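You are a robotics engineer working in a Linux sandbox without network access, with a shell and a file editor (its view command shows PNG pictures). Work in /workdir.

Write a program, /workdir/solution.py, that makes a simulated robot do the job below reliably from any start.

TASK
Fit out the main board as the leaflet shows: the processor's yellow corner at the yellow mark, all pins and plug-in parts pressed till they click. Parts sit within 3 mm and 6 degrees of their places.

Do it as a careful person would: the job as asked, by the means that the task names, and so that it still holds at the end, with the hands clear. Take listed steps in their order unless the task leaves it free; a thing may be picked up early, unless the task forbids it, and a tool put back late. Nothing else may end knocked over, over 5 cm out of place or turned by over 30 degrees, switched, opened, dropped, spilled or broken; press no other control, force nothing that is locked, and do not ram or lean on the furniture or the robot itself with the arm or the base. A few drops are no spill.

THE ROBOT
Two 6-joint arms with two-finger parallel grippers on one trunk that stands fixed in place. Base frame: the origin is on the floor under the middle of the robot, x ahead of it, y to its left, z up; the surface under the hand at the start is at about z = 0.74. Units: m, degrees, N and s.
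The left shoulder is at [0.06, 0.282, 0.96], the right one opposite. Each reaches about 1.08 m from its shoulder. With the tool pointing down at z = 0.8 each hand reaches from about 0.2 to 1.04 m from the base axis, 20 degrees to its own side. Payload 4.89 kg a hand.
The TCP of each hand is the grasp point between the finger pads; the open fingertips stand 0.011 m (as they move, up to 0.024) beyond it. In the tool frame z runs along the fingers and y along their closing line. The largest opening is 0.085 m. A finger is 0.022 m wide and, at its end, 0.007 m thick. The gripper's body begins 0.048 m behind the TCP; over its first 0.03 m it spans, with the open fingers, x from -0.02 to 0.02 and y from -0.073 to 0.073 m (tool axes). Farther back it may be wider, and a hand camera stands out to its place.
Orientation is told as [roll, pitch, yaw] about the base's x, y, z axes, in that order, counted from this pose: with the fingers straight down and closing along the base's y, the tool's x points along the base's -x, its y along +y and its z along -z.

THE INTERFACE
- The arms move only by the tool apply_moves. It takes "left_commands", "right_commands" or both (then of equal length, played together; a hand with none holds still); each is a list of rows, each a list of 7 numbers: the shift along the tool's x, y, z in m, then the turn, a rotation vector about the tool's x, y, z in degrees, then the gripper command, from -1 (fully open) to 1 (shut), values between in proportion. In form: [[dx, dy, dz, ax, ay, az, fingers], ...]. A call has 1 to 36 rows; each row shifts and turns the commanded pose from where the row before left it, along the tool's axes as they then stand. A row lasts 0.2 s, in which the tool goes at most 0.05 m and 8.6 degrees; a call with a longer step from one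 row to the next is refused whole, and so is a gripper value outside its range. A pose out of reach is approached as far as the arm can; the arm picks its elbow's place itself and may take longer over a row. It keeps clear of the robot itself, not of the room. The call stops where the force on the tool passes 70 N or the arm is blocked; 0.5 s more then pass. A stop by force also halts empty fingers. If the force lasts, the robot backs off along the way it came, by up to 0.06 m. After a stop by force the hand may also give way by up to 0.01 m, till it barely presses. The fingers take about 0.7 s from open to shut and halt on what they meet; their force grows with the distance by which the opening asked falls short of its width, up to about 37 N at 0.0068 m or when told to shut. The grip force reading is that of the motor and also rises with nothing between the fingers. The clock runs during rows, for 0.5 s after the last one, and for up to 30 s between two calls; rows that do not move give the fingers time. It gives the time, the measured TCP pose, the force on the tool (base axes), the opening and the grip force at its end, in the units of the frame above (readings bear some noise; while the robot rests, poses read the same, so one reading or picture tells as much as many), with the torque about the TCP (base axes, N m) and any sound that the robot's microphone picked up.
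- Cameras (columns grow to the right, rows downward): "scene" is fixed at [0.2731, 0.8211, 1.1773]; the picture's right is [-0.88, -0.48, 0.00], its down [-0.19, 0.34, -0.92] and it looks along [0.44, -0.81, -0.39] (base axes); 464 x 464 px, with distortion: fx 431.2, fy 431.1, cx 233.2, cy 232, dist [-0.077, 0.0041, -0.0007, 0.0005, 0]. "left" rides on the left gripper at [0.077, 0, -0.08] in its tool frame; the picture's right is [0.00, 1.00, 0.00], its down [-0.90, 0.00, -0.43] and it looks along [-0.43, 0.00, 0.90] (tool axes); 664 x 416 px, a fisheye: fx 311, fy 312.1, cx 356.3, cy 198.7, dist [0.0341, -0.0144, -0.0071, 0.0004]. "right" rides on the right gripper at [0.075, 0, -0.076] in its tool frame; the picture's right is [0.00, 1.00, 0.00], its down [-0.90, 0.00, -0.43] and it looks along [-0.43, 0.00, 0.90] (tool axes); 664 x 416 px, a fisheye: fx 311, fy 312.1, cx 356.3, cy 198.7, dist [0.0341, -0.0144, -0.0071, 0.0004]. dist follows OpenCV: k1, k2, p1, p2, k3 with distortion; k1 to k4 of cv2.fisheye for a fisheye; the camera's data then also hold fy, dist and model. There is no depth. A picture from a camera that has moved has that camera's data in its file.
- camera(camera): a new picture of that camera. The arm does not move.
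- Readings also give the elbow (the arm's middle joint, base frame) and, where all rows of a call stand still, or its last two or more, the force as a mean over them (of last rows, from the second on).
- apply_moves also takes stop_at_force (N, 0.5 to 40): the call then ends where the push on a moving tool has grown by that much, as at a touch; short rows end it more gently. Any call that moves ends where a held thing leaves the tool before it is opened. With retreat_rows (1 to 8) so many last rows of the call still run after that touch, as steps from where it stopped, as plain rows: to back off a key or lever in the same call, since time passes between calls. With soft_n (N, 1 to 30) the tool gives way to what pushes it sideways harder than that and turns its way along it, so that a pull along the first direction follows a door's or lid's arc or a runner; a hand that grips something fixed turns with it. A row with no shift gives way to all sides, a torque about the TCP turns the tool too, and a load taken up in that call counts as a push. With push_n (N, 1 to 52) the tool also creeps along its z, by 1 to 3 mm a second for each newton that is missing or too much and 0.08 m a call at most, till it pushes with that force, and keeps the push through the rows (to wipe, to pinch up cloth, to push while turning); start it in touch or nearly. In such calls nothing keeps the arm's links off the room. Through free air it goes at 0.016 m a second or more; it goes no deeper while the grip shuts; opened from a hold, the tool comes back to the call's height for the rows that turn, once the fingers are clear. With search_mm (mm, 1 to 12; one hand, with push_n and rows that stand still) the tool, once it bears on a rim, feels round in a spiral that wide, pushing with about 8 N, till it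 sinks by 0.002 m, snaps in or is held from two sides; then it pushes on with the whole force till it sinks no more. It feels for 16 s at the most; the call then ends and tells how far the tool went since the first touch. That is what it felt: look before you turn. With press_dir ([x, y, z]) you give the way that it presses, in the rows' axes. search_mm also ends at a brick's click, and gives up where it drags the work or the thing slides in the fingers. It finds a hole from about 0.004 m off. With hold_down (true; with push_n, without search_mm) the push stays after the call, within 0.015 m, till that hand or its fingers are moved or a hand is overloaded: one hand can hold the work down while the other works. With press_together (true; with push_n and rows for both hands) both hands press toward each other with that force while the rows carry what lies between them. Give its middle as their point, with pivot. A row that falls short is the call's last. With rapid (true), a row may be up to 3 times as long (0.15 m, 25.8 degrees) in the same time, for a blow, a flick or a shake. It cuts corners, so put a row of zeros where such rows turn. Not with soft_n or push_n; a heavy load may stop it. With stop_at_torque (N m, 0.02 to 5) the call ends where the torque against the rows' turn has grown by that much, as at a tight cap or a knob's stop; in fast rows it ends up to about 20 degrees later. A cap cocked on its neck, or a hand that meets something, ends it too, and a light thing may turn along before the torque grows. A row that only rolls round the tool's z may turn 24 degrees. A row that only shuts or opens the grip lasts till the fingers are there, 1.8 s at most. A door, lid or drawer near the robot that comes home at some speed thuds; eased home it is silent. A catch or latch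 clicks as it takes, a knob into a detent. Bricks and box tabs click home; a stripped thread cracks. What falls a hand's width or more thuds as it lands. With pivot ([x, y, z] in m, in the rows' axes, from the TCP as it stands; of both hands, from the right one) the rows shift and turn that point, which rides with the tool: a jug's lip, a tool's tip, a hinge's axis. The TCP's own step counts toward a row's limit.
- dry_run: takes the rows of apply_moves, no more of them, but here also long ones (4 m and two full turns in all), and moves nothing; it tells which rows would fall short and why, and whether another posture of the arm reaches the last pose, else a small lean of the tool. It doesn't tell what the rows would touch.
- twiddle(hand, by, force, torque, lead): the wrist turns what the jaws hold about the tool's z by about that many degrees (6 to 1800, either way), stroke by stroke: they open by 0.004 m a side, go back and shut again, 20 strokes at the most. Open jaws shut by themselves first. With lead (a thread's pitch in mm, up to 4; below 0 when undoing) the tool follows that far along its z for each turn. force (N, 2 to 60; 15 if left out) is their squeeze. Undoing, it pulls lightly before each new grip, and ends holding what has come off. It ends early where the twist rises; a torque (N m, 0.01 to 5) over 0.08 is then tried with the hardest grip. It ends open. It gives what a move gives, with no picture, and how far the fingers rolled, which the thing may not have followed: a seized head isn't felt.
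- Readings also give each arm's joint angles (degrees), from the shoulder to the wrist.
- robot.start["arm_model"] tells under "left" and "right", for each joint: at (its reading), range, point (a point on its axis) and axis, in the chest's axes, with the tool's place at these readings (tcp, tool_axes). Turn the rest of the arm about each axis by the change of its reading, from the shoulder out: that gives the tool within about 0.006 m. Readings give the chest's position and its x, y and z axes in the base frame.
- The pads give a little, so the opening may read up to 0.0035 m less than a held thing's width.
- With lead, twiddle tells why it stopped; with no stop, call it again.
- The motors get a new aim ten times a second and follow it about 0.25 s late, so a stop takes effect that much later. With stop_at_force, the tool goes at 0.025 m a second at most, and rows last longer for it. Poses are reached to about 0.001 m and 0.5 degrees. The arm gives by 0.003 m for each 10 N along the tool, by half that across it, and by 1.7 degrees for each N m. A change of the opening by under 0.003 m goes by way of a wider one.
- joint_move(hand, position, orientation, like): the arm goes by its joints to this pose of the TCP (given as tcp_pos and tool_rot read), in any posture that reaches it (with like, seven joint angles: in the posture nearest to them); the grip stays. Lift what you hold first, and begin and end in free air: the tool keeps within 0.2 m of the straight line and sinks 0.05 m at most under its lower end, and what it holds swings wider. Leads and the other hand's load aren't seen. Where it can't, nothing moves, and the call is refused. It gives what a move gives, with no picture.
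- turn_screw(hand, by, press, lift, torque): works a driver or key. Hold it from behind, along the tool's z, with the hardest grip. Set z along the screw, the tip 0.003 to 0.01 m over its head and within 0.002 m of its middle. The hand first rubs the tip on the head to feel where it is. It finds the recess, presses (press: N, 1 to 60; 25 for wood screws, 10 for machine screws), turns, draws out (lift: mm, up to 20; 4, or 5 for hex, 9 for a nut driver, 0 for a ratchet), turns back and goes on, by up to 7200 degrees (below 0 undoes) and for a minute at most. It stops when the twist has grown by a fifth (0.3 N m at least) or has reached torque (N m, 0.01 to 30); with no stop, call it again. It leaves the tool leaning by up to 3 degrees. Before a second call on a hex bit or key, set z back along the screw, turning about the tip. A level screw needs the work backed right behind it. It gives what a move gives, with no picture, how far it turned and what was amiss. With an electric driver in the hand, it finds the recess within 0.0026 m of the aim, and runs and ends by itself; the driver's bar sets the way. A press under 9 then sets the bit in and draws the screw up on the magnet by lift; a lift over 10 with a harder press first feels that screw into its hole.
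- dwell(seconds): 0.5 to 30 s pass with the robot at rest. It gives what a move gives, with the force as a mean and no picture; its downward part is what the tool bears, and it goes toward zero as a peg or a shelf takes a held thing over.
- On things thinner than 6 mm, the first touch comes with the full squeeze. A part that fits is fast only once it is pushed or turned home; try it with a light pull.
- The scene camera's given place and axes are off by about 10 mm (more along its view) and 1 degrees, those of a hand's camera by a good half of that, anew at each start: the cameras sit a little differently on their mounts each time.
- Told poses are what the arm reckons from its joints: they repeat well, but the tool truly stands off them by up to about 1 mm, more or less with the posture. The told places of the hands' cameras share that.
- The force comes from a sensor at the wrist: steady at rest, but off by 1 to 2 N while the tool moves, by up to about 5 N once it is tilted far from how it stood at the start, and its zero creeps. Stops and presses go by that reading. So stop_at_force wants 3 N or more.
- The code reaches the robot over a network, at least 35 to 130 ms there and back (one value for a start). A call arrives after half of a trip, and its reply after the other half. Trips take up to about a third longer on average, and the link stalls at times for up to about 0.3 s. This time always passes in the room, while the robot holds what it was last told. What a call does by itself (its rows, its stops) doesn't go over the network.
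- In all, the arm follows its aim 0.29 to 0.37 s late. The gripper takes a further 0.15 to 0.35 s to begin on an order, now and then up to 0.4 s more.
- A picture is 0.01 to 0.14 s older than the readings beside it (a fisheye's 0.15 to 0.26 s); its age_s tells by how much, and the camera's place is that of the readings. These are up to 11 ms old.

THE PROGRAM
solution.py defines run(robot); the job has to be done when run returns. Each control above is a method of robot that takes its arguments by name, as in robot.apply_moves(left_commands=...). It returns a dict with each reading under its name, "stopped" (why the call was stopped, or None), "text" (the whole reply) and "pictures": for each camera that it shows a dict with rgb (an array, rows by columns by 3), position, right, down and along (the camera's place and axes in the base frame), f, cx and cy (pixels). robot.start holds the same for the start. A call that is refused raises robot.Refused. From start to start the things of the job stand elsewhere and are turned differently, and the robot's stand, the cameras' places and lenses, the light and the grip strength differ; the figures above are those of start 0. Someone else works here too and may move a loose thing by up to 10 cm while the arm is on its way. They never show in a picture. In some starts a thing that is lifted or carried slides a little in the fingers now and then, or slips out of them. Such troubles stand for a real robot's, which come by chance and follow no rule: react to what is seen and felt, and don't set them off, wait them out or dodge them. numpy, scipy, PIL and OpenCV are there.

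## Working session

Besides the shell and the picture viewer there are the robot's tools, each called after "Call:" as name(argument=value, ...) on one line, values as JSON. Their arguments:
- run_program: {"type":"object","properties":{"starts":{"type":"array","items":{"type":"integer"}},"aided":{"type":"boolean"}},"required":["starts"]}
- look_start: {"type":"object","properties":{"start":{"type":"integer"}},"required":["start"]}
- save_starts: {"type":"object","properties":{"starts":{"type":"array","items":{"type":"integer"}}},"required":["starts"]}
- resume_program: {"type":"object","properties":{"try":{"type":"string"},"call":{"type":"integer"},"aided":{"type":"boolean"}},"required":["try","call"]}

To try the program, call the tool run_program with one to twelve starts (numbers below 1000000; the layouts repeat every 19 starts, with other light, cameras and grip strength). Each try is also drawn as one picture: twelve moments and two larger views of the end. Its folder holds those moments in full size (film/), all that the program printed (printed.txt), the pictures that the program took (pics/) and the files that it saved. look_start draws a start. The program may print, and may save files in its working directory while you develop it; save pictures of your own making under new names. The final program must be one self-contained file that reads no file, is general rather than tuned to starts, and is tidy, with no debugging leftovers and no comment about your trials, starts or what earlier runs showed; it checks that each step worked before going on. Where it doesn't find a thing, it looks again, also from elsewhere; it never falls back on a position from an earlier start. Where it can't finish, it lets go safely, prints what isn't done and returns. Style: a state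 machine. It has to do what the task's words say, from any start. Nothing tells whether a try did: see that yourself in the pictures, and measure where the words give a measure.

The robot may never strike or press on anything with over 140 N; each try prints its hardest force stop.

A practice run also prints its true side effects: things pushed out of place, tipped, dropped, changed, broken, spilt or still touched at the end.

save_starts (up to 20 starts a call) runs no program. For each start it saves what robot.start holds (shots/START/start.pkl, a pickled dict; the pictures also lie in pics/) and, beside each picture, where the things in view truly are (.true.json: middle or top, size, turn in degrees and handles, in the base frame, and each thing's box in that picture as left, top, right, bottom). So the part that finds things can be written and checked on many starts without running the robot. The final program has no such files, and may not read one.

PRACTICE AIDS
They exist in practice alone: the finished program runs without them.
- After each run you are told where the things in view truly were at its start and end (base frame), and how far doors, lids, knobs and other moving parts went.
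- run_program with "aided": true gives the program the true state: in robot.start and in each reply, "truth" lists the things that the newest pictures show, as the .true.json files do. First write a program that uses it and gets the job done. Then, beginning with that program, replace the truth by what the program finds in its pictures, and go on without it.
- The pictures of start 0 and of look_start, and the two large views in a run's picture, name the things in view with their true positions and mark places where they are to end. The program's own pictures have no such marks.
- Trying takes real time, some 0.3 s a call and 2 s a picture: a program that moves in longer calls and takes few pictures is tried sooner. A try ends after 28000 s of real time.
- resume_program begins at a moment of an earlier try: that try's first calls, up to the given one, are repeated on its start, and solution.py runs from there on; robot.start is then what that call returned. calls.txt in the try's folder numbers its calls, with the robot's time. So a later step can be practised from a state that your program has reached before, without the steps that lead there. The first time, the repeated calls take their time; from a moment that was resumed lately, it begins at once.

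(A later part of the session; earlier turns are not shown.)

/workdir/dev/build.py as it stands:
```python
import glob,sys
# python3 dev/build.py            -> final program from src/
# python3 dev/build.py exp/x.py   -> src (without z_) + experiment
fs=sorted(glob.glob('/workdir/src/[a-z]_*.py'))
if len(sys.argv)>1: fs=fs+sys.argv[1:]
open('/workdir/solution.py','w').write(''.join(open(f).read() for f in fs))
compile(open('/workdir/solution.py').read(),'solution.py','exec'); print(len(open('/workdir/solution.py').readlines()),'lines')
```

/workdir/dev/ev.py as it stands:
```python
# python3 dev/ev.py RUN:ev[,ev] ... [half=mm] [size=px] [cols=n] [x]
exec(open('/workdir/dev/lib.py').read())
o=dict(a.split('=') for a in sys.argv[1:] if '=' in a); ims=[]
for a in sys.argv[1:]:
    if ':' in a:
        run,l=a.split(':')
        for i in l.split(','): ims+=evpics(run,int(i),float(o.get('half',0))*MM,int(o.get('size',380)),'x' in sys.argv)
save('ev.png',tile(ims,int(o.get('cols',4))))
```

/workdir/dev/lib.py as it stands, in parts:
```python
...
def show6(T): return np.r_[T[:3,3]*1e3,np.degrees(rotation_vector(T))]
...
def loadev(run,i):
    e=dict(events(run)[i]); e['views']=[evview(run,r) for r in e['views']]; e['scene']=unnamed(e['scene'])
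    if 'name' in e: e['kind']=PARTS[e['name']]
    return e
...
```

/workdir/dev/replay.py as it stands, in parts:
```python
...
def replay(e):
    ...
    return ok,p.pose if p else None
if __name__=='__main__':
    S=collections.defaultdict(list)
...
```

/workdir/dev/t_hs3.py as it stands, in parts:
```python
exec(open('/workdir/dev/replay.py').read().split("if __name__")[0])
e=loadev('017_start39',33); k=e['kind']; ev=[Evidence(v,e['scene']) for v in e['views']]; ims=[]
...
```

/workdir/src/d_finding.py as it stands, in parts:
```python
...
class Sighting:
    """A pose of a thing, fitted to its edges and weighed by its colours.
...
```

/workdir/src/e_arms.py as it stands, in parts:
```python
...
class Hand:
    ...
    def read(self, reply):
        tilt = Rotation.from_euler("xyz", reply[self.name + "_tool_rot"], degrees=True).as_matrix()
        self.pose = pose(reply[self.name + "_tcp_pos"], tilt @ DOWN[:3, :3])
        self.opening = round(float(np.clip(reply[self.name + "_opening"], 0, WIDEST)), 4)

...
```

```bash
cd /workdir; cat > /tmp/t1.py <<'E'
exec(open('/workdir/dev/replay.py').read().split("if __name__")[0])
old=Sighting.__init__
def init(s,kind,guess,*a,**k):
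    old(s,kind,guess,*a,**k); print('   S',show6(s.pose).round(0),'sc %.2f m %.0f/%.0f col %.2f merit %.2f'%(s.score,s.fit.matched,s.fit.seen,s.colours,s.merit))
Sighting.__init__=init
for i in (2,83):
    e=loadev('017_start45',i); print(e['name'],show6(e['pose']).round(0),e['score'],len(e['views']))
    ok,T=replay(e); print('->',show6(T).round(0))
E
python3 /tmp/t1.py 2>&1 | cut -c1-120 | head -90
```

```text
processor [586.  56. 767.  -4.   3. -91.] 0.5789278614310163 2
   S [589.  54. 759.   0.   1.  14.] sc 0.02 m 0/1 col 1.28 merit 0.15
   S [588.  58. 759.   0.   0.  96.] sc 0.00 m 0/0 col 1.35 merit 0.14
   S [ 589.   57.  759.   -0.    0. -107.] sc 0.15 m 2/5 col 1.30 merit 0.28
   S [590.  57. 759.   1.   1. 171.] sc 0.22 m 1/2 col 1.36 merit 0.35
   S [589.  54. 759.   0.   1.  14.] sc 0.02 m 0/1 col 1.28 merit 0.15
   S [590.  57. 759.  -1.   0. -99.] sc 0.00 m 0/0 col 1.39 merit 0.14
   S [590.  57. 759.  -0.   1.  -9.] sc 0.00 m 0/0 col 1.39 merit 0.14
   S [590.  57. 759.   0.   1.  81.] sc 0.00 m 0/0 col 1.38 merit 0.14
   S [629. 194. 760.  -9.  35. 149.] sc 0.17 m 6/33 col 0.11 merit 0.16
   S [629. 193. 760.  -9.  32. 153.] sc 0.20 m 8/35 col 0.29 merit 0.22
   S [ 629.  193.  760.  -16.  -25. -113.] sc 0.20 m 8/35 col 0.32 merit 0.24
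   S [629. 194. 761. -25.  -3. -25.] sc 0.22 m 9/37 col -0.19 merit 0.17
   S [629. 193. 760. -25.  16.  64.] sc 0.19 m 8/36 col 0.25 merit 0.20
   S [660.  40. 765.   3.  36.  20.] sc 0.18 m 5/24 col -0.43 merit -0.33
   S [659.  40. 765.   3.  36.  20.] sc 0.18 m 5/25 col -0.58 merit -0.34
   S [659.  40. 765.  33.  29. 106.] sc 0.21 m 7/26 col -0.46 merit -0.28
   S [ 659.   40.  765.  -52.    4. -151.] sc 0.21 m 7/26 col -0.46 merit -0.24
   S [659.  40. 765. -27.  30. -67.] sc 0.18 m 7/31 col -0.58 merit -0.31
   S [ 588.   55.  759.   -2.    0. -174.] sc 0.00 m 0/0 col 1.32 merit 0.13
   S [586.  56. 767.  -4.   3. -91.] sc 0.58 m 168/286 col 0.88 merit 0.67
   S [589.  56. 759.  -3.  -2.  67.] sc 0.16 m 3/14 col 0.91 merit 0.25
   S [586.  55. 765.  -3.   3. -23.] sc 0.19 m 52/277 col 0.49 merit 0.23
   S [ 588.   55.  759.   -2.    0. -174.] sc 0.00 m 0/0 col 1.32 merit 0.13
   S [586.  56. 767.  -2.   5.  -1.] sc 0.51 m 154/297 col 0.86 merit 0.60
   S [586.  56. 767.   2.   6.  89.] sc 0.50 m 152/297 col 0.88 merit 0.59
   S [586.  56. 767.   8.   1. 179.] sc 0.51 m 152/295 col 0.83 merit 0.59
-> [586.  56. 767.  -4.   3. -91.]
security module [486. 148. 763.   1.   1.  91.] 0.68784081564798 2
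   S [516. 172. 760.  74.  -2. -46.] sc 0.35 m 21/55 col 1.25 merit 0.43
   S [495. 163. 772.  94.  69.  44.] sc 0.28 m 17/56 col 1.15 merit 0.36
   S [508. 143. 767. -95.   8. -17.] sc 0.31 m 26/77 col 0.56 merit 0.34
   S [510. 143. 763.  10. 119. 125.] sc 0.38 m 24/58 col 0.72 merit 0.42
   S [517. 173. 762.  74.  -8. -38.] sc 0.36 m 22/56 col 0.97 merit 0.38
   S [516. 172. 760.  -0. -86. 102.] sc 0.31 m 22/65 col 1.09 merit 0.24
   S [486. 148. 762.  -1.   1. -89.] sc 0.67 m 132/193 col -0.08 merit 0.66
   S [486. 148. 762.  -1.   1. -89.] sc 0.67 m 132/193 col -0.08 merit 0.66
   S [486. 148. 763.   1.   1.  91.] sc 0.69 m 82/114 col -0.23 merit 0.67
-> [486. 148. 762.  -1.   1. -89.]
```

```bash
cd /workdir; python3 dev/ev.py 017_start45:83,84 half=30 size=330 cols=5 x; grep -n "ev83\|ev84\|ev85\|ev86\|ev87" runs/017_start45/log.txt | cut -c1-200; (timeout 560 python3 dev/replay.py '014_*' 'processor|module|memory' 'sight' > /tmp/r14.txt 2>&1 &) ; timeout 560 python3 dev/replay.py '015_*' 'processor|module|memory' 'sight' > /tmp/r15.txt 2>&1; sleep 20; cut -c1-150 /tmp/r14.txt /tmp/r15.txt | head -40
```

```text
652: 1604.3 #755    seek (487.4 147.7 755.0) ('(486.4 148.3 776.5)', 'ev83 score 0.69/114 truth(0.6 0.7 -0.5) tilt 1/0')
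657: 1613.0 #760    sight True  (0.2 -0.0 -0.1)(-0.8 0.1 -179.7) ev84 score 0.60/220 truth(0.5 0.8 -0.5) tilt 1/0
666: 1630.8 #769    load True (-0.5 0.2 -1.1)(0.3 0.3 0.4) ev85 score 0.51/133 truth(0.1 0.8 1.3) tilt 0/1
673: 1639.3 #775    fitted security module beside 0.4 height 0.4 tilt 0.6 (-0.0 -0.4 0.4)(-0.5 -0.2 -0.6) ev86 score 0.61/203 truth(0.4 0.2 0.3) tilt 1/0
679: 1650.4 #780    sight True held (0.7 -0.7 1.0)(-0.4 -1.2 -0.1) ev87 score 0.49/486 truth(-0.1 -0.3 0.4) tilt 0/0
014_start28 2 sight processor True d 4.1 a 92 score 0.09->0.25 up [-0.1 -0.2  1. ]
('processor', 'sight') 11 mean score 0.50->0.51 min 0.09->0.25 time 0.7 median d 0.00
('disk module', 'sight') 11 mean score 0.59->0.59 min 0.50->0.50 time 0.4 median d 0.00
('security module', 'sight') 10 mean score 0.63->0.63 min 0.60->0.60 time 0.4 median d 0.00
('memory card', 'sight') 18 mean score 0.52->0.52 min 0.45->0.45 time 0.5 median d 0.00
('processor', 'sight') 10 mean score 0.52->0.52 min 0.47->0.47 time 0.4 median d 0.00
('disk module', 'sight') 10 mean score 0.55->0.55 min 0.48->0.48 time 0.4 median d 0.00
('security module', 'sight') 10 mean score 0.61->0.61 min 0.54->0.54 time 0.4 median d 0.00
('memory card', 'sight') 20 mean score 0.47->0.47 min 0.29->0.29 time 0.5 median d 0.00
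```

View /workdir/v/ev.png

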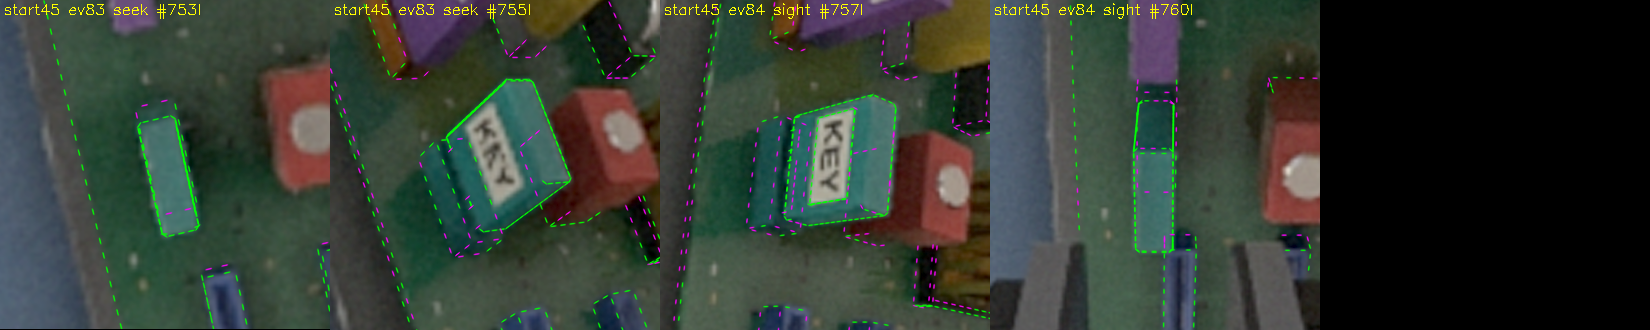

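```bash
cd /workdir; cat exp/drop.py; cat dev/drops.py; cat src/e_arms.py
```

```text
Dev.cap=3600; Dev.dropped=set(); Dev.rng=None
@wrap(Rig,'move')
def _(old,rig,hand,way,*a,**k):
    j=Dev.job
    if Dev.rng is None: Dev.rng=np.random.default_rng(int(rig.robot.start['pictures']['left']['rgb'].sum()))
    if hand.load and len(way)>7 and j.task.step not in Dev.dropped and not rig.other(hand).load:
        Dev.dropped.add(j.task.step); n=j.task.kind.name
        if Dev.rng.random()<{'push pin':0.25,'coin cell':0.9,'memory card':0.4}.get(n,0.55):
            m=int(min(len(way)-1,Dev.rng.integers(3,20)))
            old(rig,hand,way[:m]); P('DROP',n,'at',f1(hand.load.middle*1e3))
            load,hand.load=hand.load,None; rig.open_to(hand,hand.opening+0.012); rig.play(hand,[lifted(hand.pose,0.02)]); hand.load=load
            rig.open_to(hand,0)
            P('DROP did not fall'); way=way[m:]
    return old(rig,hand,way,*a,**k)
import glob,re,sys
for f in sorted(glob.glob('/workdir/runs/'+sys.argv[1]+'/log.txt')):
    L=open(f).read().split('\n'); cur=None; out=[]
    def flush(t):
        if cur and (cur['drop'] or cur['rec'] or cur['skip']):
            bad=cur['skip'] or cur['rec']>(1 if cur['drop'] else 0) or cur['nudge'] or cur['survey'] or '-v' in sys.argv
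            out.append('%s%s%s'%('*' if cur['drop'] else '',cur['name'][:9],'' if not bad else '[%.0f-%.0f r%d n%d sv%d sd%d%s]'%(cur['t'],t,cur['rec'],cur['nudge'],cur['survey'],cur['sd'],' SKIPPED' if cur['skip'] else '')))
    for l in L:
        m=re.match(r' *([\d.]+) #\d+ (.*)',l)
        if not m: continue
        t,x=float(m.group(1)),m.group(2).strip()
        if x.startswith('== CHOOSE'):
            key=x.split(' cpu')[0]
            if not cur or key!=cur['key']:
                flush(t); n=re.search(r"\[\('([a-z ]+)",x); cur=dict(key=key,name=n.group(1) if n else 'review',t=t,drop=0,rec=0,nudge=0,survey=0,sd=0,skip=0)
        elif cur:
            for k,p in dict(drop='DROP ',rec='RECOVER',nudge='NUDGE',survey='SURVEY',sd='SET_DOWN',skip='SKIPPED').items(): cur[k]+=x.startswith(p)
    flush(t); s=open(f).read()
    print(f.split('/')[-2],'t%.0f snaps %d'%(t,s.count('heard: snap')),'CAPPED'*('CAPPED' in s),'CRASH'*('Traceback' in s),', '.join(out))


# ---------------------------------------------------------------- the arms

WIDEST, EMPTY = 0.085, 0.3 * MM
SHOULDER, TRUNK_RADIUS = np.array([0.06, -0.42, 0.96]), 0.15
UPPER_ARM, FOREARM, WRIST_OFFSET, WRIST_LINK, TOOL_LENGTH = 0.425, 0.392, 0.134, 0.1, 0.242
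JOINT_RANGES = np.array([(-60, 100), (-40, 85), (12, 158), (-60, 267), (14, 166), (-172, 172)])
ROW_SHIFT, ROW_TURN, MOST_ROWS = 0.045, 8.3, 36


class Setback(Exception):
    """A step did not go as planned."""


class Slipped(Setback):
    """A part has left the fingers."""


class Displaced(Setback):
    """The board is no longer where it was."""


def hand_points(millimetres):
    """Points that fence in a gripper with this opening: close-set ones on the fingers, and wide-set ones behind."""
    opening = millimetres * MM
    solids, border = hand_shape(opening).solids, finger_reach(opening) - 30 * MM
    clouds = []
    for step, chosen in ((3 * MM, solids[:3] + solids[8:11]), (9 * MM, solids)):
        points = [np.vstack([s.corners(), s.edges(step)[:, 0], s.skin(1.3 * step)[0]]) for s in chosen]
        clouds.append(np.vstack([p[np.argsort(-np.abs(p).sum(1))] for p in points]))
    fingers, body = clouds[0][clouds[0][:, 2] > border], clouds[1][(clouds[1][:, 2] <= border) & (clouds[1][:, 2] > -0.17)]
    return thinned(fingers, 3 * MM).astype(np.float32), thinned(body, 10 * MM).astype(np.float32)


class Hand:
    """One arm with its gripper and its camera, as last read.

    asked is the opening that it was told, load the thing that it holds,
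    and exit the pose to which it has to draw back before it goes elsewhere.
    """

    def __init__(self, name, start):
        self.name = name
        self.side = 1 if name == "left" else -1
        self.mirror = np.array([1, -self.side, 1])
        self.home = pose((0.42, 0.5 * self.side, 1.0)) @ DOWN
        self.read(start)
        self.lens = Lens(start["pictures"][name], self.pose)
        self.asked, self.load, self.exit = WIDEST, None, None

    def read(self, reply):
        tilt = Rotation.from_euler("xyz", reply[self.name + "_tool_rot"], degrees=True).as_matrix()
        self.pose = pose(reply[self.name + "_tcp_pos"], tilt @ DOWN[:3, :3])
        self.opening = round(float(np.clip(reply[self.name + "_opening"], 0, WIDEST)), 4)

    def joints(self, tools):
        """The joint angles for tool poses; NaN where they are out of reach."""
        tool_x, tool_z, place = [tools[..., :3, column] * self.mirror for column in (0, 2, 3)]
        wrist = place - TOOL_LENGTH * tool_z - SHOULDER
        with np.errstate(invalid="ignore"):
            swing = np.arctan2(wrist[..., 1], wrist[..., 0]) \
                - np.arcsin(WRIST_OFFSET / np.hypot(wrist[..., 0], wrist[..., 1]))
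            ahead = np.stack([np.cos(swing), np.sin(swing), 0 * swing], -1)
            across = np.cross(Z, ahead)
            strut = unit(np.cross(tool_z, across))
            heel = wrist - WRIST_LINK * strut
            far, high = dot(heel, ahead), heel[..., 2]
            bend = np.arccos((far ** 2 + high ** 2 - UPPER_ARM ** 2 - FOREARM ** 2) / (2 * UPPER_ARM * FOREARM))
            lean = np.arctan2(far, high) - np.arctan2(FOREARM * np.sin(bend), UPPER_ARM + FOREARM * np.cos(bend))
            return np.degrees(np.stack([
                swing, lean, bend, lean + bend + np.arctan2(strut[..., 2], dot(strut, ahead)),
                np.arccos(dot(tool_z, across)), np.arctan2(dot(np.cross(-strut, tool_x), tool_z), dot(-strut, tool_x))], -1))

    def posture(self, joints):
        """For joint angles: the tool's pose, and the centres and radii of balls that fill the arm."""
        swing, lean, bend, nod, flex, roll = np.moveaxis(np.radians(joints)[..., None], -2, 0)
        ahead = np.cos(swing) * X + np.sin(swing) * Y
        across = np.cross(Z, ahead)
        elbow = SHOULDER + UPPER_ARM * (np.sin(lean) * ahead + np.cos(lean) * Z)
        heel = elbow + FOREARM * (np.sin(lean + bend) * ahead + np.cos(lean + bend) * Z) + WRIST_OFFSET * across
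        strut = np.cos(nod - lean - bend) * ahead + np.sin(nod - lean - bend) * Z
        tool_z = np.cos(flex) * across + np.sin(flex) * np.cross(across, strut)
        tool_x = -np.cos(roll) * strut - np.sin(roll) * np.cross(tool_z, strut)
        wrist = heel + WRIST_LINK * strut
        place = wrist + TOOL_LENGTH * tool_z
        limbs = [(SHOULDER + WRIST_OFFSET * across, elbow + WRIST_OFFSET * across, 0.065, 6),
                 (elbow, heel - WRIST_OFFSET * across, 0.055, 8),
                 (heel - 0.15 * across, heel, 0.054, 4), (heel - 0.02 * strut, wrist, 0.054, 3),
                 (wrist - 0.02 * tool_z, place - 0.125 * tool_z, 0.048, 4)]
        centres = [(a + (b - a) * share) * self.mirror for a, b, _, count in limbs for share in np.linspace(0, 1, count)]
        tool_x, tool_z, place = tool_x * self.mirror, tool_z * self.mirror, place * self.mirror
        return frame(place, tool_z, np.cross(tool_z, tool_x)), np.stack(centres, -2), \
            np.concatenate([[radius] * count for _, _, radius, count in limbs])

    def arm(self, tools):
        return self.posture(self.joints(tools))[1:]

    def balls(self, tools):
        """The centres and radii of balls that fill the arm, the gripper and its load."""
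        half, tip = max(self.opening, self.asked) / MM / 2, finger_reach(self.opening) / MM
        own = [(0, 0, -80, 48), (79, 0, -93, 26), (55, 0, -115, 22), (-43, 0, -102, 29)] \
            + [(0, side * (half + out), tip - back, radius) for side in (-1, 1) for out, back, radius in ((14, 48, 27), (5, 14, 18))]
        own = np.array(own) * MM
        if self.load:
            centres, radii = self.load.shape.balls
            own = np.vstack([own, np.column_stack([apply(self.load.local, centres), radii])])
        centres, radii = self.arm(tools)
        return np.concatenate([centres, carried(tools, own[:, :3])], -2), np.r_[radii, own[:, 3]]

    def outline(self):
        """Points that roughly fence in the gripper and its load, in the tool frame."""
        points = [p for opening in (self.opening, self.asked) for p in hand_points(round(opening / MM))]
        if self.load:
            points.append(apply(self.load.local, self.load.shape.cloud))
        points = np.vstack(points)
        return thinned(points[np.argsort(-points[:, 2])], 14 * MM)

    def leeway(self, tools):
        """How many degrees the joint nearest to its limit has left; below zero the pose is out of reach."""
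        joints = self.joints(tools)
        left = np.minimum(joints - JOINT_RANGES[:, 0], JOINT_RANGES[:, 1] - joints).min(-1)
        ends = carried(tools, np.array([(0, 0, -TOOL_LENGTH), (0, 0, 0), (0.06, 0, -0.09)]))
        return np.where(np.hypot(ends[..., 0], ends[..., 1]).min(-1) > TRUNK_RADIUS + 0.06, np.nan_to_num(left, nan=-99), -99)


def gap_between(one, other):
    """The least distance between two sets of balls."""
    (A, a), (B, b) = one, other
    squares = dot(A, A)[..., None] + dot(B, B)[..., None, :] - 2 * A @ B.swapaxes(-1, -2)
    return np.nan_to_num(np.min(np.sqrt(np.abs(squares)) - a[:, None] - b, (-1, -2)), nan=-1)


def divided(poses, step):
    """The same way with poses put in between, so that no step is too long."""
    way = [poses[0]]
    for A, B in zip(poses, poses[1:]):
        count = max(1, int(np.ceil(max(distance_between(A, B) / step, angle_between(A, B) / ROW_TURN))))
        way += [blend(A, B, (k + 1) / count) for k in range(count)]
    return way


class Rig:
    """The robot's controls, in terms of poses in the base frame."""

    def __init__(self, robot):
        self.robot = robot
        self.hands = [Hand(name, robot.start) for name in ("left", "right")]
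        self.clicked = False

    def other(self, hand):
        return self.hands[hand is self.hands[0]]

    def play(self, hand, way, rest=1, step=ROW_SHIFT, **options):
        """Moves a hand through a list of poses and rests for some rows; gives why it stopped, if it did."""
        way = divided([hand.pose, *way], step)
        steps = [inverse(A) @ B for A, B in zip(way, way[1:])] + [np.eye(4)] * rest
        fingers = float(np.clip(1 - 2 * hand.asked / WIDEST, -1, 1))
        rows = [[*map(float, T[:3, 3]), *map(float, np.degrees(rotation_vector(T))), fingers] for T in steps]
        opening, stopped = hand.opening, None
        for first in range(0, len(rows), MOST_ROWS):
            stopped = self.send(hand, rows[first:first + MOST_ROWS], **options)
            if stopped:
                break
        if hand.load and hand.opening < opening - 0.5 * MM:
            self.send(hand, [[0.0] * 6 + [fingers]] * 4)
        for one in self.hands:
            if one.load and one.opening < EMPTY:
                raise Slipped(f"the {one.load.kind.name} slipped out of the fingers")
        return stopped

    def send(self, hand, rows, **options):
        try:
            reply = self.robot.apply_moves(**{hand.name + "_commands": rows}, **options)
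        except self.robot.Refused as refusal:
            raise Setback(f"a move was refused: {refusal}") from None
        for one in self.hands:
            one.read(reply)
        for sound in re.findall(r"\b(snap|click|pop)", " ".join(re.findall(r"heard:.*", reply["text"]))):
            self.clicked = sound != "pop"
        return reply["stopped"]

    def move(self, hand, way, rest=1, step=ROW_SHIFT, within=0.012):
        """A move through free air, which has to arrive."""
        stopped = self.play(hand, way, rest, step)
        if stopped or distance_between(hand.pose, way[-1]) > within or angle_between(hand.pose, way[-1]) > within / 0.003:
            raise Setback(f"the {hand.name} hand fell short: {stopped or 'it came too near the robot or the end of its reach'}")

    def feel(self, hand, way, force, step=0.005):
        """A move that ends at a touch; gives by how much it fell short."""
        self.play(hand, way, step=step, stop_at_force=force)
        return distance_between(hand.pose, way[-1])

    def push(self, hand, direction, force, rows, way=(), **options):
        """Keeps up a push while the hand goes its way, if any, and then rests for some rows."""
        along = [float(share) for share in direction @ hand.pose[:3, :3]]
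        self.play(hand, way, rows, 0.004, push_n=force, press_dir=along, **options)

    def ease(self, hand, goal):
        """A short move that always takes up the play in the joints from the same side."""
        before = hand.posture(hand.joints(lifted(goal, 5 * MM)) + (0.15, 0, 0, 0, 0.3, 0.3))[0]
        self.move(hand, [before, before, goal], rest=2, step=0.008)

    def withdraw(self, hand):
        if hand.exit is not None:
            goal, hand.exit = hand.exit, None
            self.play(hand, [goal], rest=2, step=0.008)

    def open_to(self, hand, opening):
        hand.asked = min(opening, WIDEST)
        self.play(hand, [], rest=3)

    def picture(self, hand):
        other = self.other(hand)
        rgb = self.robot.camera(camera=hand.name)["pictures"][hand.name]["rgb"]
        loads = [(one.load.shape, one.load.pose) for one in self.hands if one.load]
        return View(rgb, hand.lens, hand.pose, hand.opening, [(hand_shape(other.opening), other.pose), *loads])
```

```bash
cd /workdir; python3 dev/build.py exp/log.py
```

```text
2775 lines
```

Call:
run_program(starts=[48,49,50,51,52,53,54,55,56,57], aided=true)

```text
start 48: the program ran to its end; ended at 2352 s after 1062 calls; force stops 0; side effects: wj key dot was pushed out of place; wj key two was pushed out of place; wj key star was pushed out of place; picture: runs/018_start48/film.png
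truly, at the start (base frame, m): main board middle [0.722, 0.049, 0.759], turned -86.0 degrees; processor middle [0.797, -0.136, 0.759], turned 0.0 degrees; finned cooler middle [0.808, -0.239, 0.762], turned 114.0 degrees; push pin middle [0.592, -0.167, 0.747], turned 94.0 degrees; push pin middle [0.582, -0.102, 0.746], turned 7.0 degrees; push pin middle [0.712, -0.207, 0.766], turned 90.0 degrees; push pin middle [0.583, -0.303, 0.746], turned 155.0 degrees; memory card middle [0.635, -0.188, 0.761], turned -90.0 degrees; memory card middle [0.67, -0.188, 0.761], turned -90.0 degrees; sound card middle [0.853, 0.277, 0.745], turned 122.0 degrees; network card middle [0.475, 0.211, 0.742], turned 110.0 degrees; square heat sink middle [0.739, 0.358, 0.753], turned 91.0 degrees; narrow heat sink middle [0.523, 0.313, 0.751], turned 123.0 degrees; disk module middle [0.665, 0.326, 0.766], turned -92.0 degrees; security module middle [0.664, 0.276, 0.76], turned -92.0 degrees; boot stick middle [0.662, 0.226, 0.766], turned -92.0 degrees
truly, at the end (base frame, m): main board middle [0.722, 0.048, 0.759], turned -86.0 degrees; finned cooler middle [0.745, 0.014, 0.786], turned 4.0 degrees; push pin middle [0.784, -0.021, 0.783], turned 74.0 degrees; push pin middle [0.71, -0.026, 0.783], turned -2.0 degrees; push pin middle [0.705, 0.049, 0.783], turned -56.0 degrees; push pin middle [0.78, 0.054, 0.783], turned 114.0 degrees; memory card middle [0.635, -0.188, 0.761], turned -90.0 degrees; memory card middle [0.67, -0.188, 0.761], turned -90.0 degrees; sound card middle [0.85, 0.367, 0.741], turned 37.0 degrees; network card middle [0.413, 0.125, 0.742], turned 71.0 degrees; square heat sink middle [0.702, 0.103, 0.771], turned 94.0 degrees; narrow heat sink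 middle [0.751, -0.051, 0.772], turned 93.0 degrees; disk module middle [0.509, 0.16, 0.743], turned -132.0 degrees; security module middle [0.504, 0.058, 0.743], turned -74.0 degrees; boot stick middle [0.614, 0.238, 0.788], turned 74.0 degrees; start button block middle [0.666, 0.105, 0.773], turned -87.0 degrees
coin cell: the coin cell slipped out of the fingers
coin cell: the coin cell slipped out of the fingers
coin cell: the coin cell is not to be seen
coin cell: the coin cell is not to be seen
coin cell: the coin cell is not to be seen
coin cell: the coin cell is not to be seen
disk module: the fingers met something on their way to the disk module
disk module: the fingers met something on their way to the disk module
disk module: the fingers met something on their way to the disk module
disk module: the fingers met something on their way to the disk module
disk module: the fingers met something on their way to the disk module
disk module: the fingers met something on their way to the disk module
disk module: the fingers met something on their way to the disk module
disk module: the fingers met something on their way to the disk module
disk module: the fingers met something on their way to the disk module
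disk module: the fingers met something on their way to the disk module
disk module: the fingers met something on their way to the disk module
disk module: the fingers met something on their way to the disk module
disk module: the fingers met something on their way to the disk module
disk module: the fingers met something on their way to the disk module
disk module: the fingers met something on their way to the disk module
boot stick: the boot stick is not to be seen
boot stick: the boot stick is not to be seen
boot stick: the boot stick is not to be seen
boot stick: the boot stick is not to be seen
security module: the security module did not go in
security module: the security module did not go in
security module: the security module did not go in
security module: the security module did not go in
Not done: security module, memory card, memory card, sound card, network card

start 49: the program ran to its end; ended at 1259 s after 588 calls; force stops 0; side effects: none; picture: runs/018_start49/film.png
truly, at the start (base frame, m): main board middle [0.638, 0.04, 0.759], turned -94.0 degrees; processor middle [0.736, -0.172, 0.759], turned 0.0 degrees; finned cooler middle [0.445, -0.105, 0.757], turned -157.0 degrees; push pin middle [0.689, -0.16, 0.751], turned 121.0 degrees; push pin middle [0.651, -0.167, 0.766], turned 45.0 degrees; push pin middle [0.412, -0.21, 0.746], turned -164.0 degrees; push pin middle [0.349, -0.207, 0.746], turned -45.0 degrees; memory card middle [0.574, -0.225, 0.761], turned -90.0 degrees; memory card middle [0.609, -0.224, 0.761], turned -90.0 degrees; sound card middle [0.781, 0.324, 0.744], turned -51.0 degrees; network card middle [0.692, 0.259, 0.751], turned -69.0 degrees; square heat sink middle [0.801, 0.161,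 0.75], turned -86.0 degrees; narrow heat sink middle [0.412, 0.269, 0.751], turned 156.0 degrees; disk module middle [0.566, 0.336, 0.766], turned -87.0 degrees; security module middle [0.569, 0.286, 0.76], turned -87.0 degrees; boot stick middle [0.571, 0.236, 0.766], turned -87.0 degrees
truly, at the end (base frame, m): main board middle [0.667, -0.01, 0.759], turned -93.0 degrees; finned cooler middle [0.685, -0.047, 0.786], turned -93.0 degrees; push pin middle [0.72, -0.087, 0.783], turned 9.0 degrees; push pin middle [0.649, -0.008, 0.783], turned 162.0 degrees; push pin middle [0.645, -0.083, 0.783], turned -176.0 degrees; push pin middle [0.725, -0.012, 0.783], turned -111.0 degrees; memory card middle [0.615, -0.043, 0.777], turned -93.0 degrees; memory card middle [0.591, -0.042, 0.777], turned -93.0 degrees; sound card middle [0.718, 0.081, 0.793], turned -93.0 degrees; network card middle [0.728, 0.042, 0.793], turned -93.0 degrees; square heat sink middle [0.653, 0.047, 0.771], turned -3.0 degrees; narrow heat sink middle [0.683, -0.112, 0.772], turned 87.0 degrees; disk module middle [0.593, 0.09, 0.781], turned -93.0 degrees; security module middle [0.591, 0.052, 0.775], turned -93.0 degrees; boot stick middle [0.626, 0.09, 0.781], turned -94.0 degrees; start button block middle [0.618, 0.052, 0.773], turned -93.0 degrees
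processor: the board is not where it was
sound card: the sound card slipped out of the fingers
sound card: the sound card slipped out of the fingers
network card: the network card slipped out of the fingers
The board is fitted out.

start 50: the program ran to its end; ended at 1313 s after 579 calls; force stops 0; side effects: none; picture: runs/018_start50/film.png
truly, at the start (base frame, m): main board middle [0.686, 0.066, 0.759], turned 1.0 degrees; processor middle [0.913, -0.128, 0.759], turned -15.0 degrees; finned cooler middle [0.892, -0.208, 0.762], turned -105.0 degrees; push pin middle [0.818, -0.081, 0.751], turned -118.0 degrees; push pin middle [0.862, -0.114, 0.751], turned -55.0 degrees; push pin middle [0.803, -0.277, 0.747], turned -88.0 degrees; push pin middle [0.853, -0.295, 0.746], turned -66.0 degrees; memory card middle [0.743, -0.137, 0.761], turned -105.0 degrees; memory card middle [0.777, -0.146, 0.761], turned -105.0 degrees; sound card middle [0.941, 0.177, 0.744], turned 88.0 degrees; network card middle [0.994, 0.242, 0.742], turned 110.0 degrees; square heat sink middle [0.878, 0.027, 0.75], turned 39.0 degrees; narrow heat sink middle [0.949, 0.088, 0.751], turned 63.0 degrees; disk module middle [0.778, 0.318, 0.766], turned -90.0 degrees; security module middle [0.778, 0.268, 0.76], turned -90.0 degrees; boot stick middle [0.778, 0.218, 0.766], turned -90.0 degrees
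truly, at the end (base frame, m): main board middle [0.628, 0.053, 0.759], turned 0.0 degrees; finned cooler middle [0.665, 0.073, 0.786], turned 90.0 degrees; push pin middle [0.627, 0.11, 0.783], turned 81.0 degrees; push pin middle [0.627, 0.036, 0.783], turned -11.0 degrees; push pin middle [0.702, 0.035, 0.783], turned 179.0 degrees; push pin middle [0.702, 0.111, 0.783], turned 88.0 degrees; memory card middle [0.664, -0.021, 0.777], turned 0.0 degrees; memory card middle [0.664, 0.003, 0.777], turned 0.0 degrees; sound card middle [0.534, 0.099, 0.793], turned 0.0 degrees; network card middle [0.572, 0.111, 0.793], turned 0.0 degrees; square heat sink middle [0.572, 0.036, 0.771], turned 90.0 degrees; narrow heat sink middle [0.729, 0.075, 0.772], turned 180.0 degrees; disk module middle [0.532, -0.026, 0.781], turned 0.0 degrees; security module middle [0.57, -0.026, 0.775], turned 0.0 degrees; boot stick middle [0.53, 0.006, 0.781], turned 0.0 degrees; start button block middle [0.568, 0.001, 0.773], turned -180.0 degrees
processor: the board is not where it was
narrow heat sink: the right hand fell short: it came too near the robot or the end of its reach
The board is fitted out.

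start 51: the program ran to its end; ended at 1343 s after 591 calls; force stops 0; side effects: none; picture: runs/018_start51/film.png
truly, at the start (base frame, m): main board middle [0.535, 0.026, 0.759], turned -90.0 degrees; processor middle [0.647, -0.136, 0.759], turned 0.0 degrees; finned cooler middle [0.376, -0.197, 0.757], turned -30.0 degrees; push pin middle [0.629, -0.193, 0.751], turned 122.0 degrees; push pin middle [0.593, -0.223, 0.751], turned 82.0 degrees; push pin middle [0.621, -0.254, 0.751], turned -73.0 degrees; push pin middle [0.725, -0.297, 0.746], turned 112.0 degrees; memory card middle [0.485, -0.188, 0.761], turned -90.0 degrees; memory card middle [0.52, -0.188, 0.761], turned -90.0 degrees; sound card middle [0.711, 0.069, 0.741], turned -80.0 degrees; network card middle [0.675, 0.253, 0.746], turned 179.0 degrees; square heat sink middle [0.723, 0.394, 0.75], turned 17.0 degrees; narrow heat sink middle [0.43, 0.293, 0.754], turned 111.0 degrees; disk module middle [0.51, 0.303, 0.766], turned -91.0 degrees; security module middle [0.509, 0.253, 0.76], turned -91.0 degrees; boot stick middle [0.508, 0.203, 0.766], turned -91.0 degrees
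truly, at the end (base frame, m): main board middle [0.535, 0.026, 0.759], turned -90.0 degrees; finned cooler middle [0.555, -0.01, 0.786], turned 0.0 degrees; push pin middle [0.516, -0.047, 0.783], turned 82.0 degrees; push pin middle [0.592, -0.048, 0.783], turned -166.0 degrees; push pin middle [0.518, 0.028, 0.783], turned -101.0 degrees; push pin middle [0.593, 0.027, 0.783], turned -106.0 degrees; memory card middle [0.461, -0.009, 0.777], turned -90.0 degrees; memory card middle [0.485, -0.009, 0.777], turned -90.0 degrees; sound card middle [0.582, 0.12, 0.793], turned -90.0 degrees; network card middle [0.593, 0.082, 0.793], turned -90.0 degrees; square heat sink middle [0.519, 0.082, 0.771], turned 0.0 degrees; narrow heat sink middle [0.556, -0.075, 0.772], turned -91.0 degrees; disk module middle [0.457, 0.123, 0.781], turned -91.0 degrees; security module middle [0.457, 0.085, 0.775], turned -90.0 degrees; boot stick middle [0.489, 0.125, 0.781], turned -91.0 degrees; start button block middle [0.484, 0.087, 0.773], turned 90.0 degrees
buzzer: the fingers did not close on the buzzer as planned
buzzer: the buzzer did not go in
buzzer: the buzzer did not go in
buzzer: the buzzer did not go in
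The board is fitted out.

start 52: the program ran to its end; ended at 1130 s after 511 calls; force stops 0; side effects: none; picture: runs/018_start52/film.png
truly, at the start (base frame, m): main board middle [0.62, 0.04, 0.759], turned -90.0 degrees; processor middle [0.586, -0.146, 0.759], turned 14.0 degrees; finned cooler middle [0.659, -0.227, 0.762], turned 84.0 degrees; push pin middle [0.502, -0.162, 0.766], turned 104.0 degrees; push pin middle [0.53, -0.164, 0.751], turned 93.0 degrees; push pin middle [0.409, -0.223, 0.749], turned -85.0 degrees; push pin middle [0.421, -0.265, 0.749], turned -28.0 degrees; memory card middle [0.442, -0.236, 0.761], turned -76.0 degrees; memory card middle [0.476, -0.228, 0.761], turned -76.0 degrees; sound card middle [0.766, 0.337, 0.741], turned -72.0 degrees; network card middle [0.775, 0.16, 0.742], turned -178.0 degrees; square heat sink middle [0.667, 0.366, 0.75], turned -83.0 degrees; narrow heat sink middle [0.416, -0.018, 0.751], turned 79.0 degrees; disk module middle [0.578, 0.318, 0.766], turned -90.0 degrees; security module middle [0.578, 0.268, 0.76], turned -90.0 degrees; boot stick middle [0.578, 0.218, 0.766], turned -90.0 degrees
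truly, at the end (base frame, m): main board middle [0.62, 0.04, 0.759], turned -90.0 degrees; finned cooler middle [0.64, 0.004, 0.786], turned 180.0 degrees; push pin middle [0.602, 0.041, 0.783], turned -30.0 degrees; push pin middle [0.677, -0.034, 0.783], turned -177.0 degrees; push pin middle [0.602, -0.034, 0.783], turned -78.0 degrees; push pin middle [0.677, 0.041, 0.783], turned 107.0 degrees; memory card middle [0.546, 0.004, 0.777], turned -90.0 degrees; memory card middle [0.57, 0.004, 0.777], turned -90.0 degrees; sound card middle [0.665, 0.134, 0.793], turned -90.0 degrees; network card middle [0.677, 0.096, 0.793], turned -90.0 degrees; square heat sink middle [0.603, 0.096, 0.771], turned 90.0 degrees; narrow heat sink middle [0.642, -0.061, 0.772], turned 90.0 degrees; disk module middle [0.541, 0.136, 0.781], turned -90.0 degrees; security module middle [0.541, 0.098, 0.775], turned -90.0 degrees; boot stick middle [0.573, 0.138, 0.781], turned -91.0 degrees; start button block middle [0.568, 0.1, 0.773], turned -90.0 degrees
The board is fitted out.

start 53: the program ran to its end; ended at 1149 s after 525 calls; force stops 0; side effects: none; picture: runs/018_start53/film.png
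truly, at the start (base frame, m): main board middle [0.529, 0.042, 0.759], turned -88.0 degrees; processor middle [0.663, -0.133, 0.759], turned -1.0 degrees; finned cooler middle [0.679, -0.23, 0.762], turned 85.0 degrees; push pin middle [0.554, -0.157, 0.751], turned 157.0 degrees; push pin middle [0.47, -0.172, 0.749], turned -125.0 degrees; push pin middle [0.411, -0.162, 0.746], turned 115.0 degrees; push pin middle [0.43, -0.33, 0.746], turned -124.0 degrees; memory card middle [0.501, -0.183, 0.761], turned -91.0 degrees; memory card middle [0.536, -0.184, 0.761], turned -91.0 degrees; sound card middle [0.778, 0.277, 0.741], turned -56.0 degrees; network card middle [0.659, 0.236, 0.751], turned -158.0 degrees; square heat sink middle [0.374, 0.275, 0.75], turned -70.0 degrees; narrow heat sink middle [0.344, 0.203, 0.751], turned 133.0 degrees; disk module middle [0.528, 0.318, 0.766], turned -90.0 degrees; security module middle [0.528, 0.268, 0.76], turned -90.0 degrees; boot stick middle [0.528, 0.218, 0.766], turned -90.0 degrees
truly, at the end (base frame, m): main board middle [0.529, 0.042, 0.759], turned -88.0 degrees; finned cooler middle [0.551, 0.007, 0.786], turned -178.0 degrees; push pin middle [0.587, 0.046, 0.783], turned 16.0 degrees; push pin middle [0.514, -0.032, 0.783], turned 133.0 degrees; push pin middle [0.512, 0.043, 0.783], turned -75.0 degrees; push pin middle [0.59, -0.03, 0.783], turned -94.0 degrees; memory card middle [0.457, 0.004, 0.777], turned -88.0 degrees; memory card middle [0.481, 0.005, 0.777], turned -88.0 degrees; sound card middle [0.572, 0.138, 0.793], turned -88.0 degrees; network card middle [0.585, 0.1, 0.793], turned -88.0 degrees; square heat sink middle [0.51, 0.098, 0.771], turned 2.0 degrees; narrow heat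 sink middle [0.555, -0.058, 0.772], turned -88.0 degrees; disk module middle [0.447, 0.136, 0.781], turned -87.0 degrees; security module middle [0.448, 0.098, 0.775], turned -88.0 degrees; boot stick middle [0.479, 0.139, 0.781], turned -88.0 degrees; start button block middle [0.475, 0.1, 0.773], turned 92.0 degrees
The board is fitted out.

start 54: the program ran to its end; ended at 1245 s after 544 calls; force stops 0; side effects: none; picture: runs/018_start54/film.png
truly, at the start (base frame, m): main board middle [0.584, 0.031, 0.759], turned -92.0 degrees; processor middle [0.697, -0.136, 0.759], turned 0.0 degrees; finned cooler middle [0.776, -0.248, 0.76], turned -54.0 degrees; push pin middle [0.623, -0.219, 0.751], turned -18.0 degrees; push pin middle [0.638, -0.153, 0.751], turned -65.0 degrees; push pin middle [0.671, -0.293, 0.746], turned 30.0 degrees; push pin middle [0.614, -0.289, 0.746], turned -159.0 degrees; memory card middle [0.535, -0.188, 0.761], turned -90.0 degrees; memory card middle [0.57, -0.188, 0.761], turned -90.0 degrees; sound card middle [0.773, 0.114, 0.741], turned -49.0 degrees; network card middle [0.78, 0.324, 0.744], turned -151.0 degrees; square heat sink middle [0.686, 0.342, 0.755], turned 94.0 degrees; narrow heat sink middle [0.491, 0.264, 0.754], turned 71.0 degrees; disk module middle [0.578, 0.318, 0.766], turned -90.0 degrees; security module middle [0.578, 0.268, 0.76], turned -90.0 degrees; boot stick middle [0.578, 0.218, 0.766], turned -90.0 degrees
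truly, at the end (base frame, m): main board middle [0.583, 0.031, 0.759], turned -92.0 degrees; finned cooler middle [0.602, -0.005, 0.786], turned 88.0 degrees; push pin middle [0.641, 0.031, 0.783], turned 28.0 degrees; push pin middle [0.639, -0.045, 0.783], turned -170.0 degrees; push pin middle [0.566, 0.033, 0.783], turned -88.0 degrees; push pin middle [0.563, -0.042, 0.783], turned 86.0 degrees; memory card middle [0.508, -0.002, 0.777], turned -92.0 degrees; memory card middle [0.532, -0.003, 0.777], turned -92.0 degrees; sound card middle [0.632, 0.123, 0.793], turned -92.0 degrees; network card middle [0.643, 0.085, 0.793], turned -92.0 degrees; square heat sink middle [0.568, 0.088, 0.771], turned 88.0 degrees; narrow heat sink middle [0.602, -0.071, 0.772], turned 88.0 degrees; disk module middle [0.508, 0.13, 0.781], turned -93.0 degrees; security module middle [0.506, 0.092, 0.775], turned -92.0 degrees; boot stick middle [0.54, 0.13, 0.781], turned -92.0 degrees; start button block middle [0.533, 0.093, 0.773], turned -92.0 degrees
The board is fitted out.

start 55: the program ran to its end; ended at 1219 s after 523 calls; force stops 0; side effects: none; picture: runs/018_start55/film.png
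truly, at the start (base frame, m): main board middle [0.704, 0.129, 0.759], turned -92.0 degrees; processor middle [0.797, -0.071, 0.759], turned 1.0 degrees; finned cooler middle [0.798, -0.153, 0.762], turned -89.0 degrees; push pin middle [0.724, -0.129, 0.751], turned 92.0 degrees; push pin middle [0.601, -0.104, 0.747], turned -54.0 degrees; push pin middle [0.569, -0.157, 0.747], turned -177.0 degrees; push pin middle [0.59, -0.188, 0.746], turned 66.0 degrees; memory card middle [0.636, -0.125, 0.761], turned -89.0 degrees; memory card middle [0.671, -0.125, 0.761], turned -89.0 degrees; sound card middle [0.79, 0.38, 0.751], turned 126.0 degrees; network card middle [0.589, 0.317, 0.745], turned -41.0 degrees; square heat sink middle [0.892, 0.477, 0.75], turned -46.0 degrees; narrow heat sink middle [0.521, 0.059, 0.751], turned -123.0 degrees; disk module middle [0.678, 0.418, 0.766], turned -90.0 degrees; security module middle [0.678, 0.368, 0.76], turned -90.0 degrees; boot stick middle [0.678, 0.318, 0.766], turned -90.0 degrees
truly, at the end (base frame, m): main board middle [0.704, 0.129, 0.759], turned -92.0 degrees; finned cooler middle [0.722, 0.093, 0.786], turned 178.0 degrees; push pin middle [0.759, 0.054, 0.783], turned 130.0 degrees; push pin middle [0.684, 0.056, 0.783], turned -169.0 degrees; push pin middle [0.686, 0.131, 0.783], turned 81.0 degrees; push pin middle [0.761, 0.129, 0.783], turned 179.0 degrees; memory card middle [0.629, 0.096, 0.777], turned -92.0 degrees; memory card middle [0.653, 0.095, 0.777], turned -92.0 degrees; sound card middle [0.752, 0.222, 0.793], turned -92.0 degrees; network card middle [0.763, 0.183, 0.793], turned -92.0 degrees; square heat sink middle [0.689, 0.186, 0.771], turned 178.0 degrees; narrow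 heat sink middle [0.722, 0.027, 0.772], turned 88.0 degrees; disk module middle [0.628, 0.228, 0.781], turned -92.0 degrees; security module middle [0.627, 0.19, 0.775], turned -92.0 degrees; boot stick middle [0.66, 0.229, 0.781], turned -92.0 degrees; start button block middle [0.654, 0.191, 0.773], turned -92.0 degrees
The board is fitted out.

start 56: the program ran to its end; ended at 1512 s after 679 calls; force stops 0; side effects: none; picture: runs/018_start56/film.png
truly, at the start (base frame, m): main board middle [0.659, 0.047, 0.759], turned -91.0 degrees; processor middle [0.675, -0.131, 0.759], turned 1.0 degrees; finned cooler middle [0.749, -0.223, 0.761], turned 7.0 degrees; push pin middle [0.583, -0.176, 0.751], turned 24.0 degrees; push pin middle [0.629, -0.248, 0.751], turned 94.0 degrees; push pin middle [0.513, -0.297, 0.746], turned -61.0 degrees; push pin middle [0.627, -0.3, 0.746], turned 120.0 degrees; memory card middle [0.514, -0.187, 0.761], turned -89.0 degrees; memory card middle [0.549, -0.186, 0.761], turned -89.0 degrees; sound card middle [0.716, 0.321, 0.749], turned 109.0 degrees; network card middle [0.672, 0.267, 0.778], turned 180.0 degrees; square heat sink middle [0.428, 0.139, 0.75], turned -61.0 degrees; narrow heat sink middle [0.82, 0.33, 0.751], turned -177.0 degrees; disk module middle [0.578, 0.318, 0.766], turned -90.0 degrees; security module middle [0.578, 0.268, 0.76], turned -90.0 degrees; boot stick middle [0.578, 0.218, 0.766], turned -90.0 degrees
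truly, at the end (base frame, m): main board middle [0.659, 0.047, 0.759], turned -91.0 degrees; finned cooler middle [0.679, 0.01, 0.786], turned 179.0 degrees; push pin middle [0.717, 0.048, 0.783], turned -71.0 degrees; push pin middle [0.716, -0.028, 0.783], turned 16.0 degrees; push pin middle [0.642, 0.049, 0.783], turned 169.0 degrees; push pin middle [0.641, -0.026, 0.783], turned -126.0 degrees; memory card middle [0.585, 0.012, 0.777], turned -91.0 degrees; memory card middle [0.609, 0.012, 0.777], turned -91.0 degrees; sound card middle [0.706, 0.14, 0.793], turned -91.0 degrees; network card middle [0.718, 0.102, 0.793], turned -91.0 degrees; square heat sink middle [0.643, 0.103, 0.771], turned 179.0 degrees; narrow heat sink middle [0.68, -0.054, 0.772], turned -91.0 degrees; disk module middle [0.581, 0.144, 0.781], turned -90.0 degrees; security module middle [0.581, 0.106, 0.775], turned -91.0 degrees; boot stick middle [0.614, 0.145, 0.781], turned -91.0 degrees; start button block middle [0.608, 0.108, 0.773], turned 89.0 degrees
narrow heat sink: the right camera has no free view
narrow heat sink: the right camera has no free view
narrow heat sink: the right camera has no free view
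narrow heat sink: the right camera has no free view
The board is fitted out.

start 57: the program ran to its end; ended at 1287 s after 582 calls; force stops 0; side effects: none; picture: runs/018_start57/film.png
truly, at the start (base frame, m): main board middle [0.656, 0.044, 0.759], turned -173.0 degrees; processor middle [0.781, -0.128, 0.759], turned -3.0 degrees; finned cooler middle [0.81, -0.219, 0.762], turned 4.0 degrees; push pin middle [0.724, -0.131, 0.751], turned -105.0 degrees; push pin middle [0.715, -0.104, 0.751], turned -102.0 degrees; push pin middle [0.729, -0.237, 0.751], turned -39.0 degrees; push pin middle [0.676, -0.289, 0.746], turned -177.0 degrees; memory card middle [0.617, -0.171, 0.761], turned -93.0 degrees; memory card middle [0.652, -0.173, 0.761], turned -93.0 degrees; sound card middle [0.943, 0.311, 0.741], turned 175.0 degrees; network card middle [0.758, 0.363, 0.745], turned -150.0 degrees; square heat sink middle [0.878, 0.048, 0.75], turned 154.0 degrees; narrow heat sink middle [0.562, 0.355, 0.751], turned -62.0 degrees; disk module middle [0.678, 0.318, 0.766], turned -90.0 degrees; security module middle [0.678, 0.268, 0.76], turned -90.0 degrees; boot stick middle [0.678, 0.218, 0.766], turned -90.0 degrees
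truly, at the end (base frame, m): main board middle [0.656, 0.044, 0.759], turned -173.0 degrees; finned cooler middle [0.622, 0.019, 0.786], turned -173.0 degrees; push pin middle [0.656, 0.062, 0.783], turned -100.0 degrees; push pin middle [0.59, -0.022, 0.783], turned -25.0 degrees; push pin middle [0.581, 0.052, 0.783], turned 176.0 degrees; push pin middle [0.664, -0.014, 0.783], turned -142.0 degrees; memory card middle [0.611, 0.113, 0.777], turned -173.0 degrees; memory card middle [0.614, 0.089, 0.777], turned -173.0 degrees; sound card middle [0.755, 0.01, 0.793], turned -173.0 degrees; network card middle [0.718, -0.007, 0.793], turned -173.0 degrees; square heat sink middle [0.709, 0.067, 0.771], turned -173.0 degrees; narrow heat sink middle [0.558, 0.009, 0.772], turned 7.0 degrees; disk module middle [0.741, 0.134, 0.781], turned -173.0 degrees; security module middle [0.704, 0.129, 0.775], turned -173.0 degrees; boot stick middle [0.747, 0.102, 0.781], turned -173.0 degrees; start button block middle [0.709, 0.103, 0.773], turned -172.0 degrees
switch: the switch slipped out of the fingers
buzzer: the right camera has no free view
buzzer: the right camera has no free view
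buzzer: the right camera has no free view
buzzer: the right camera has no free view
The board is fitted out.
```

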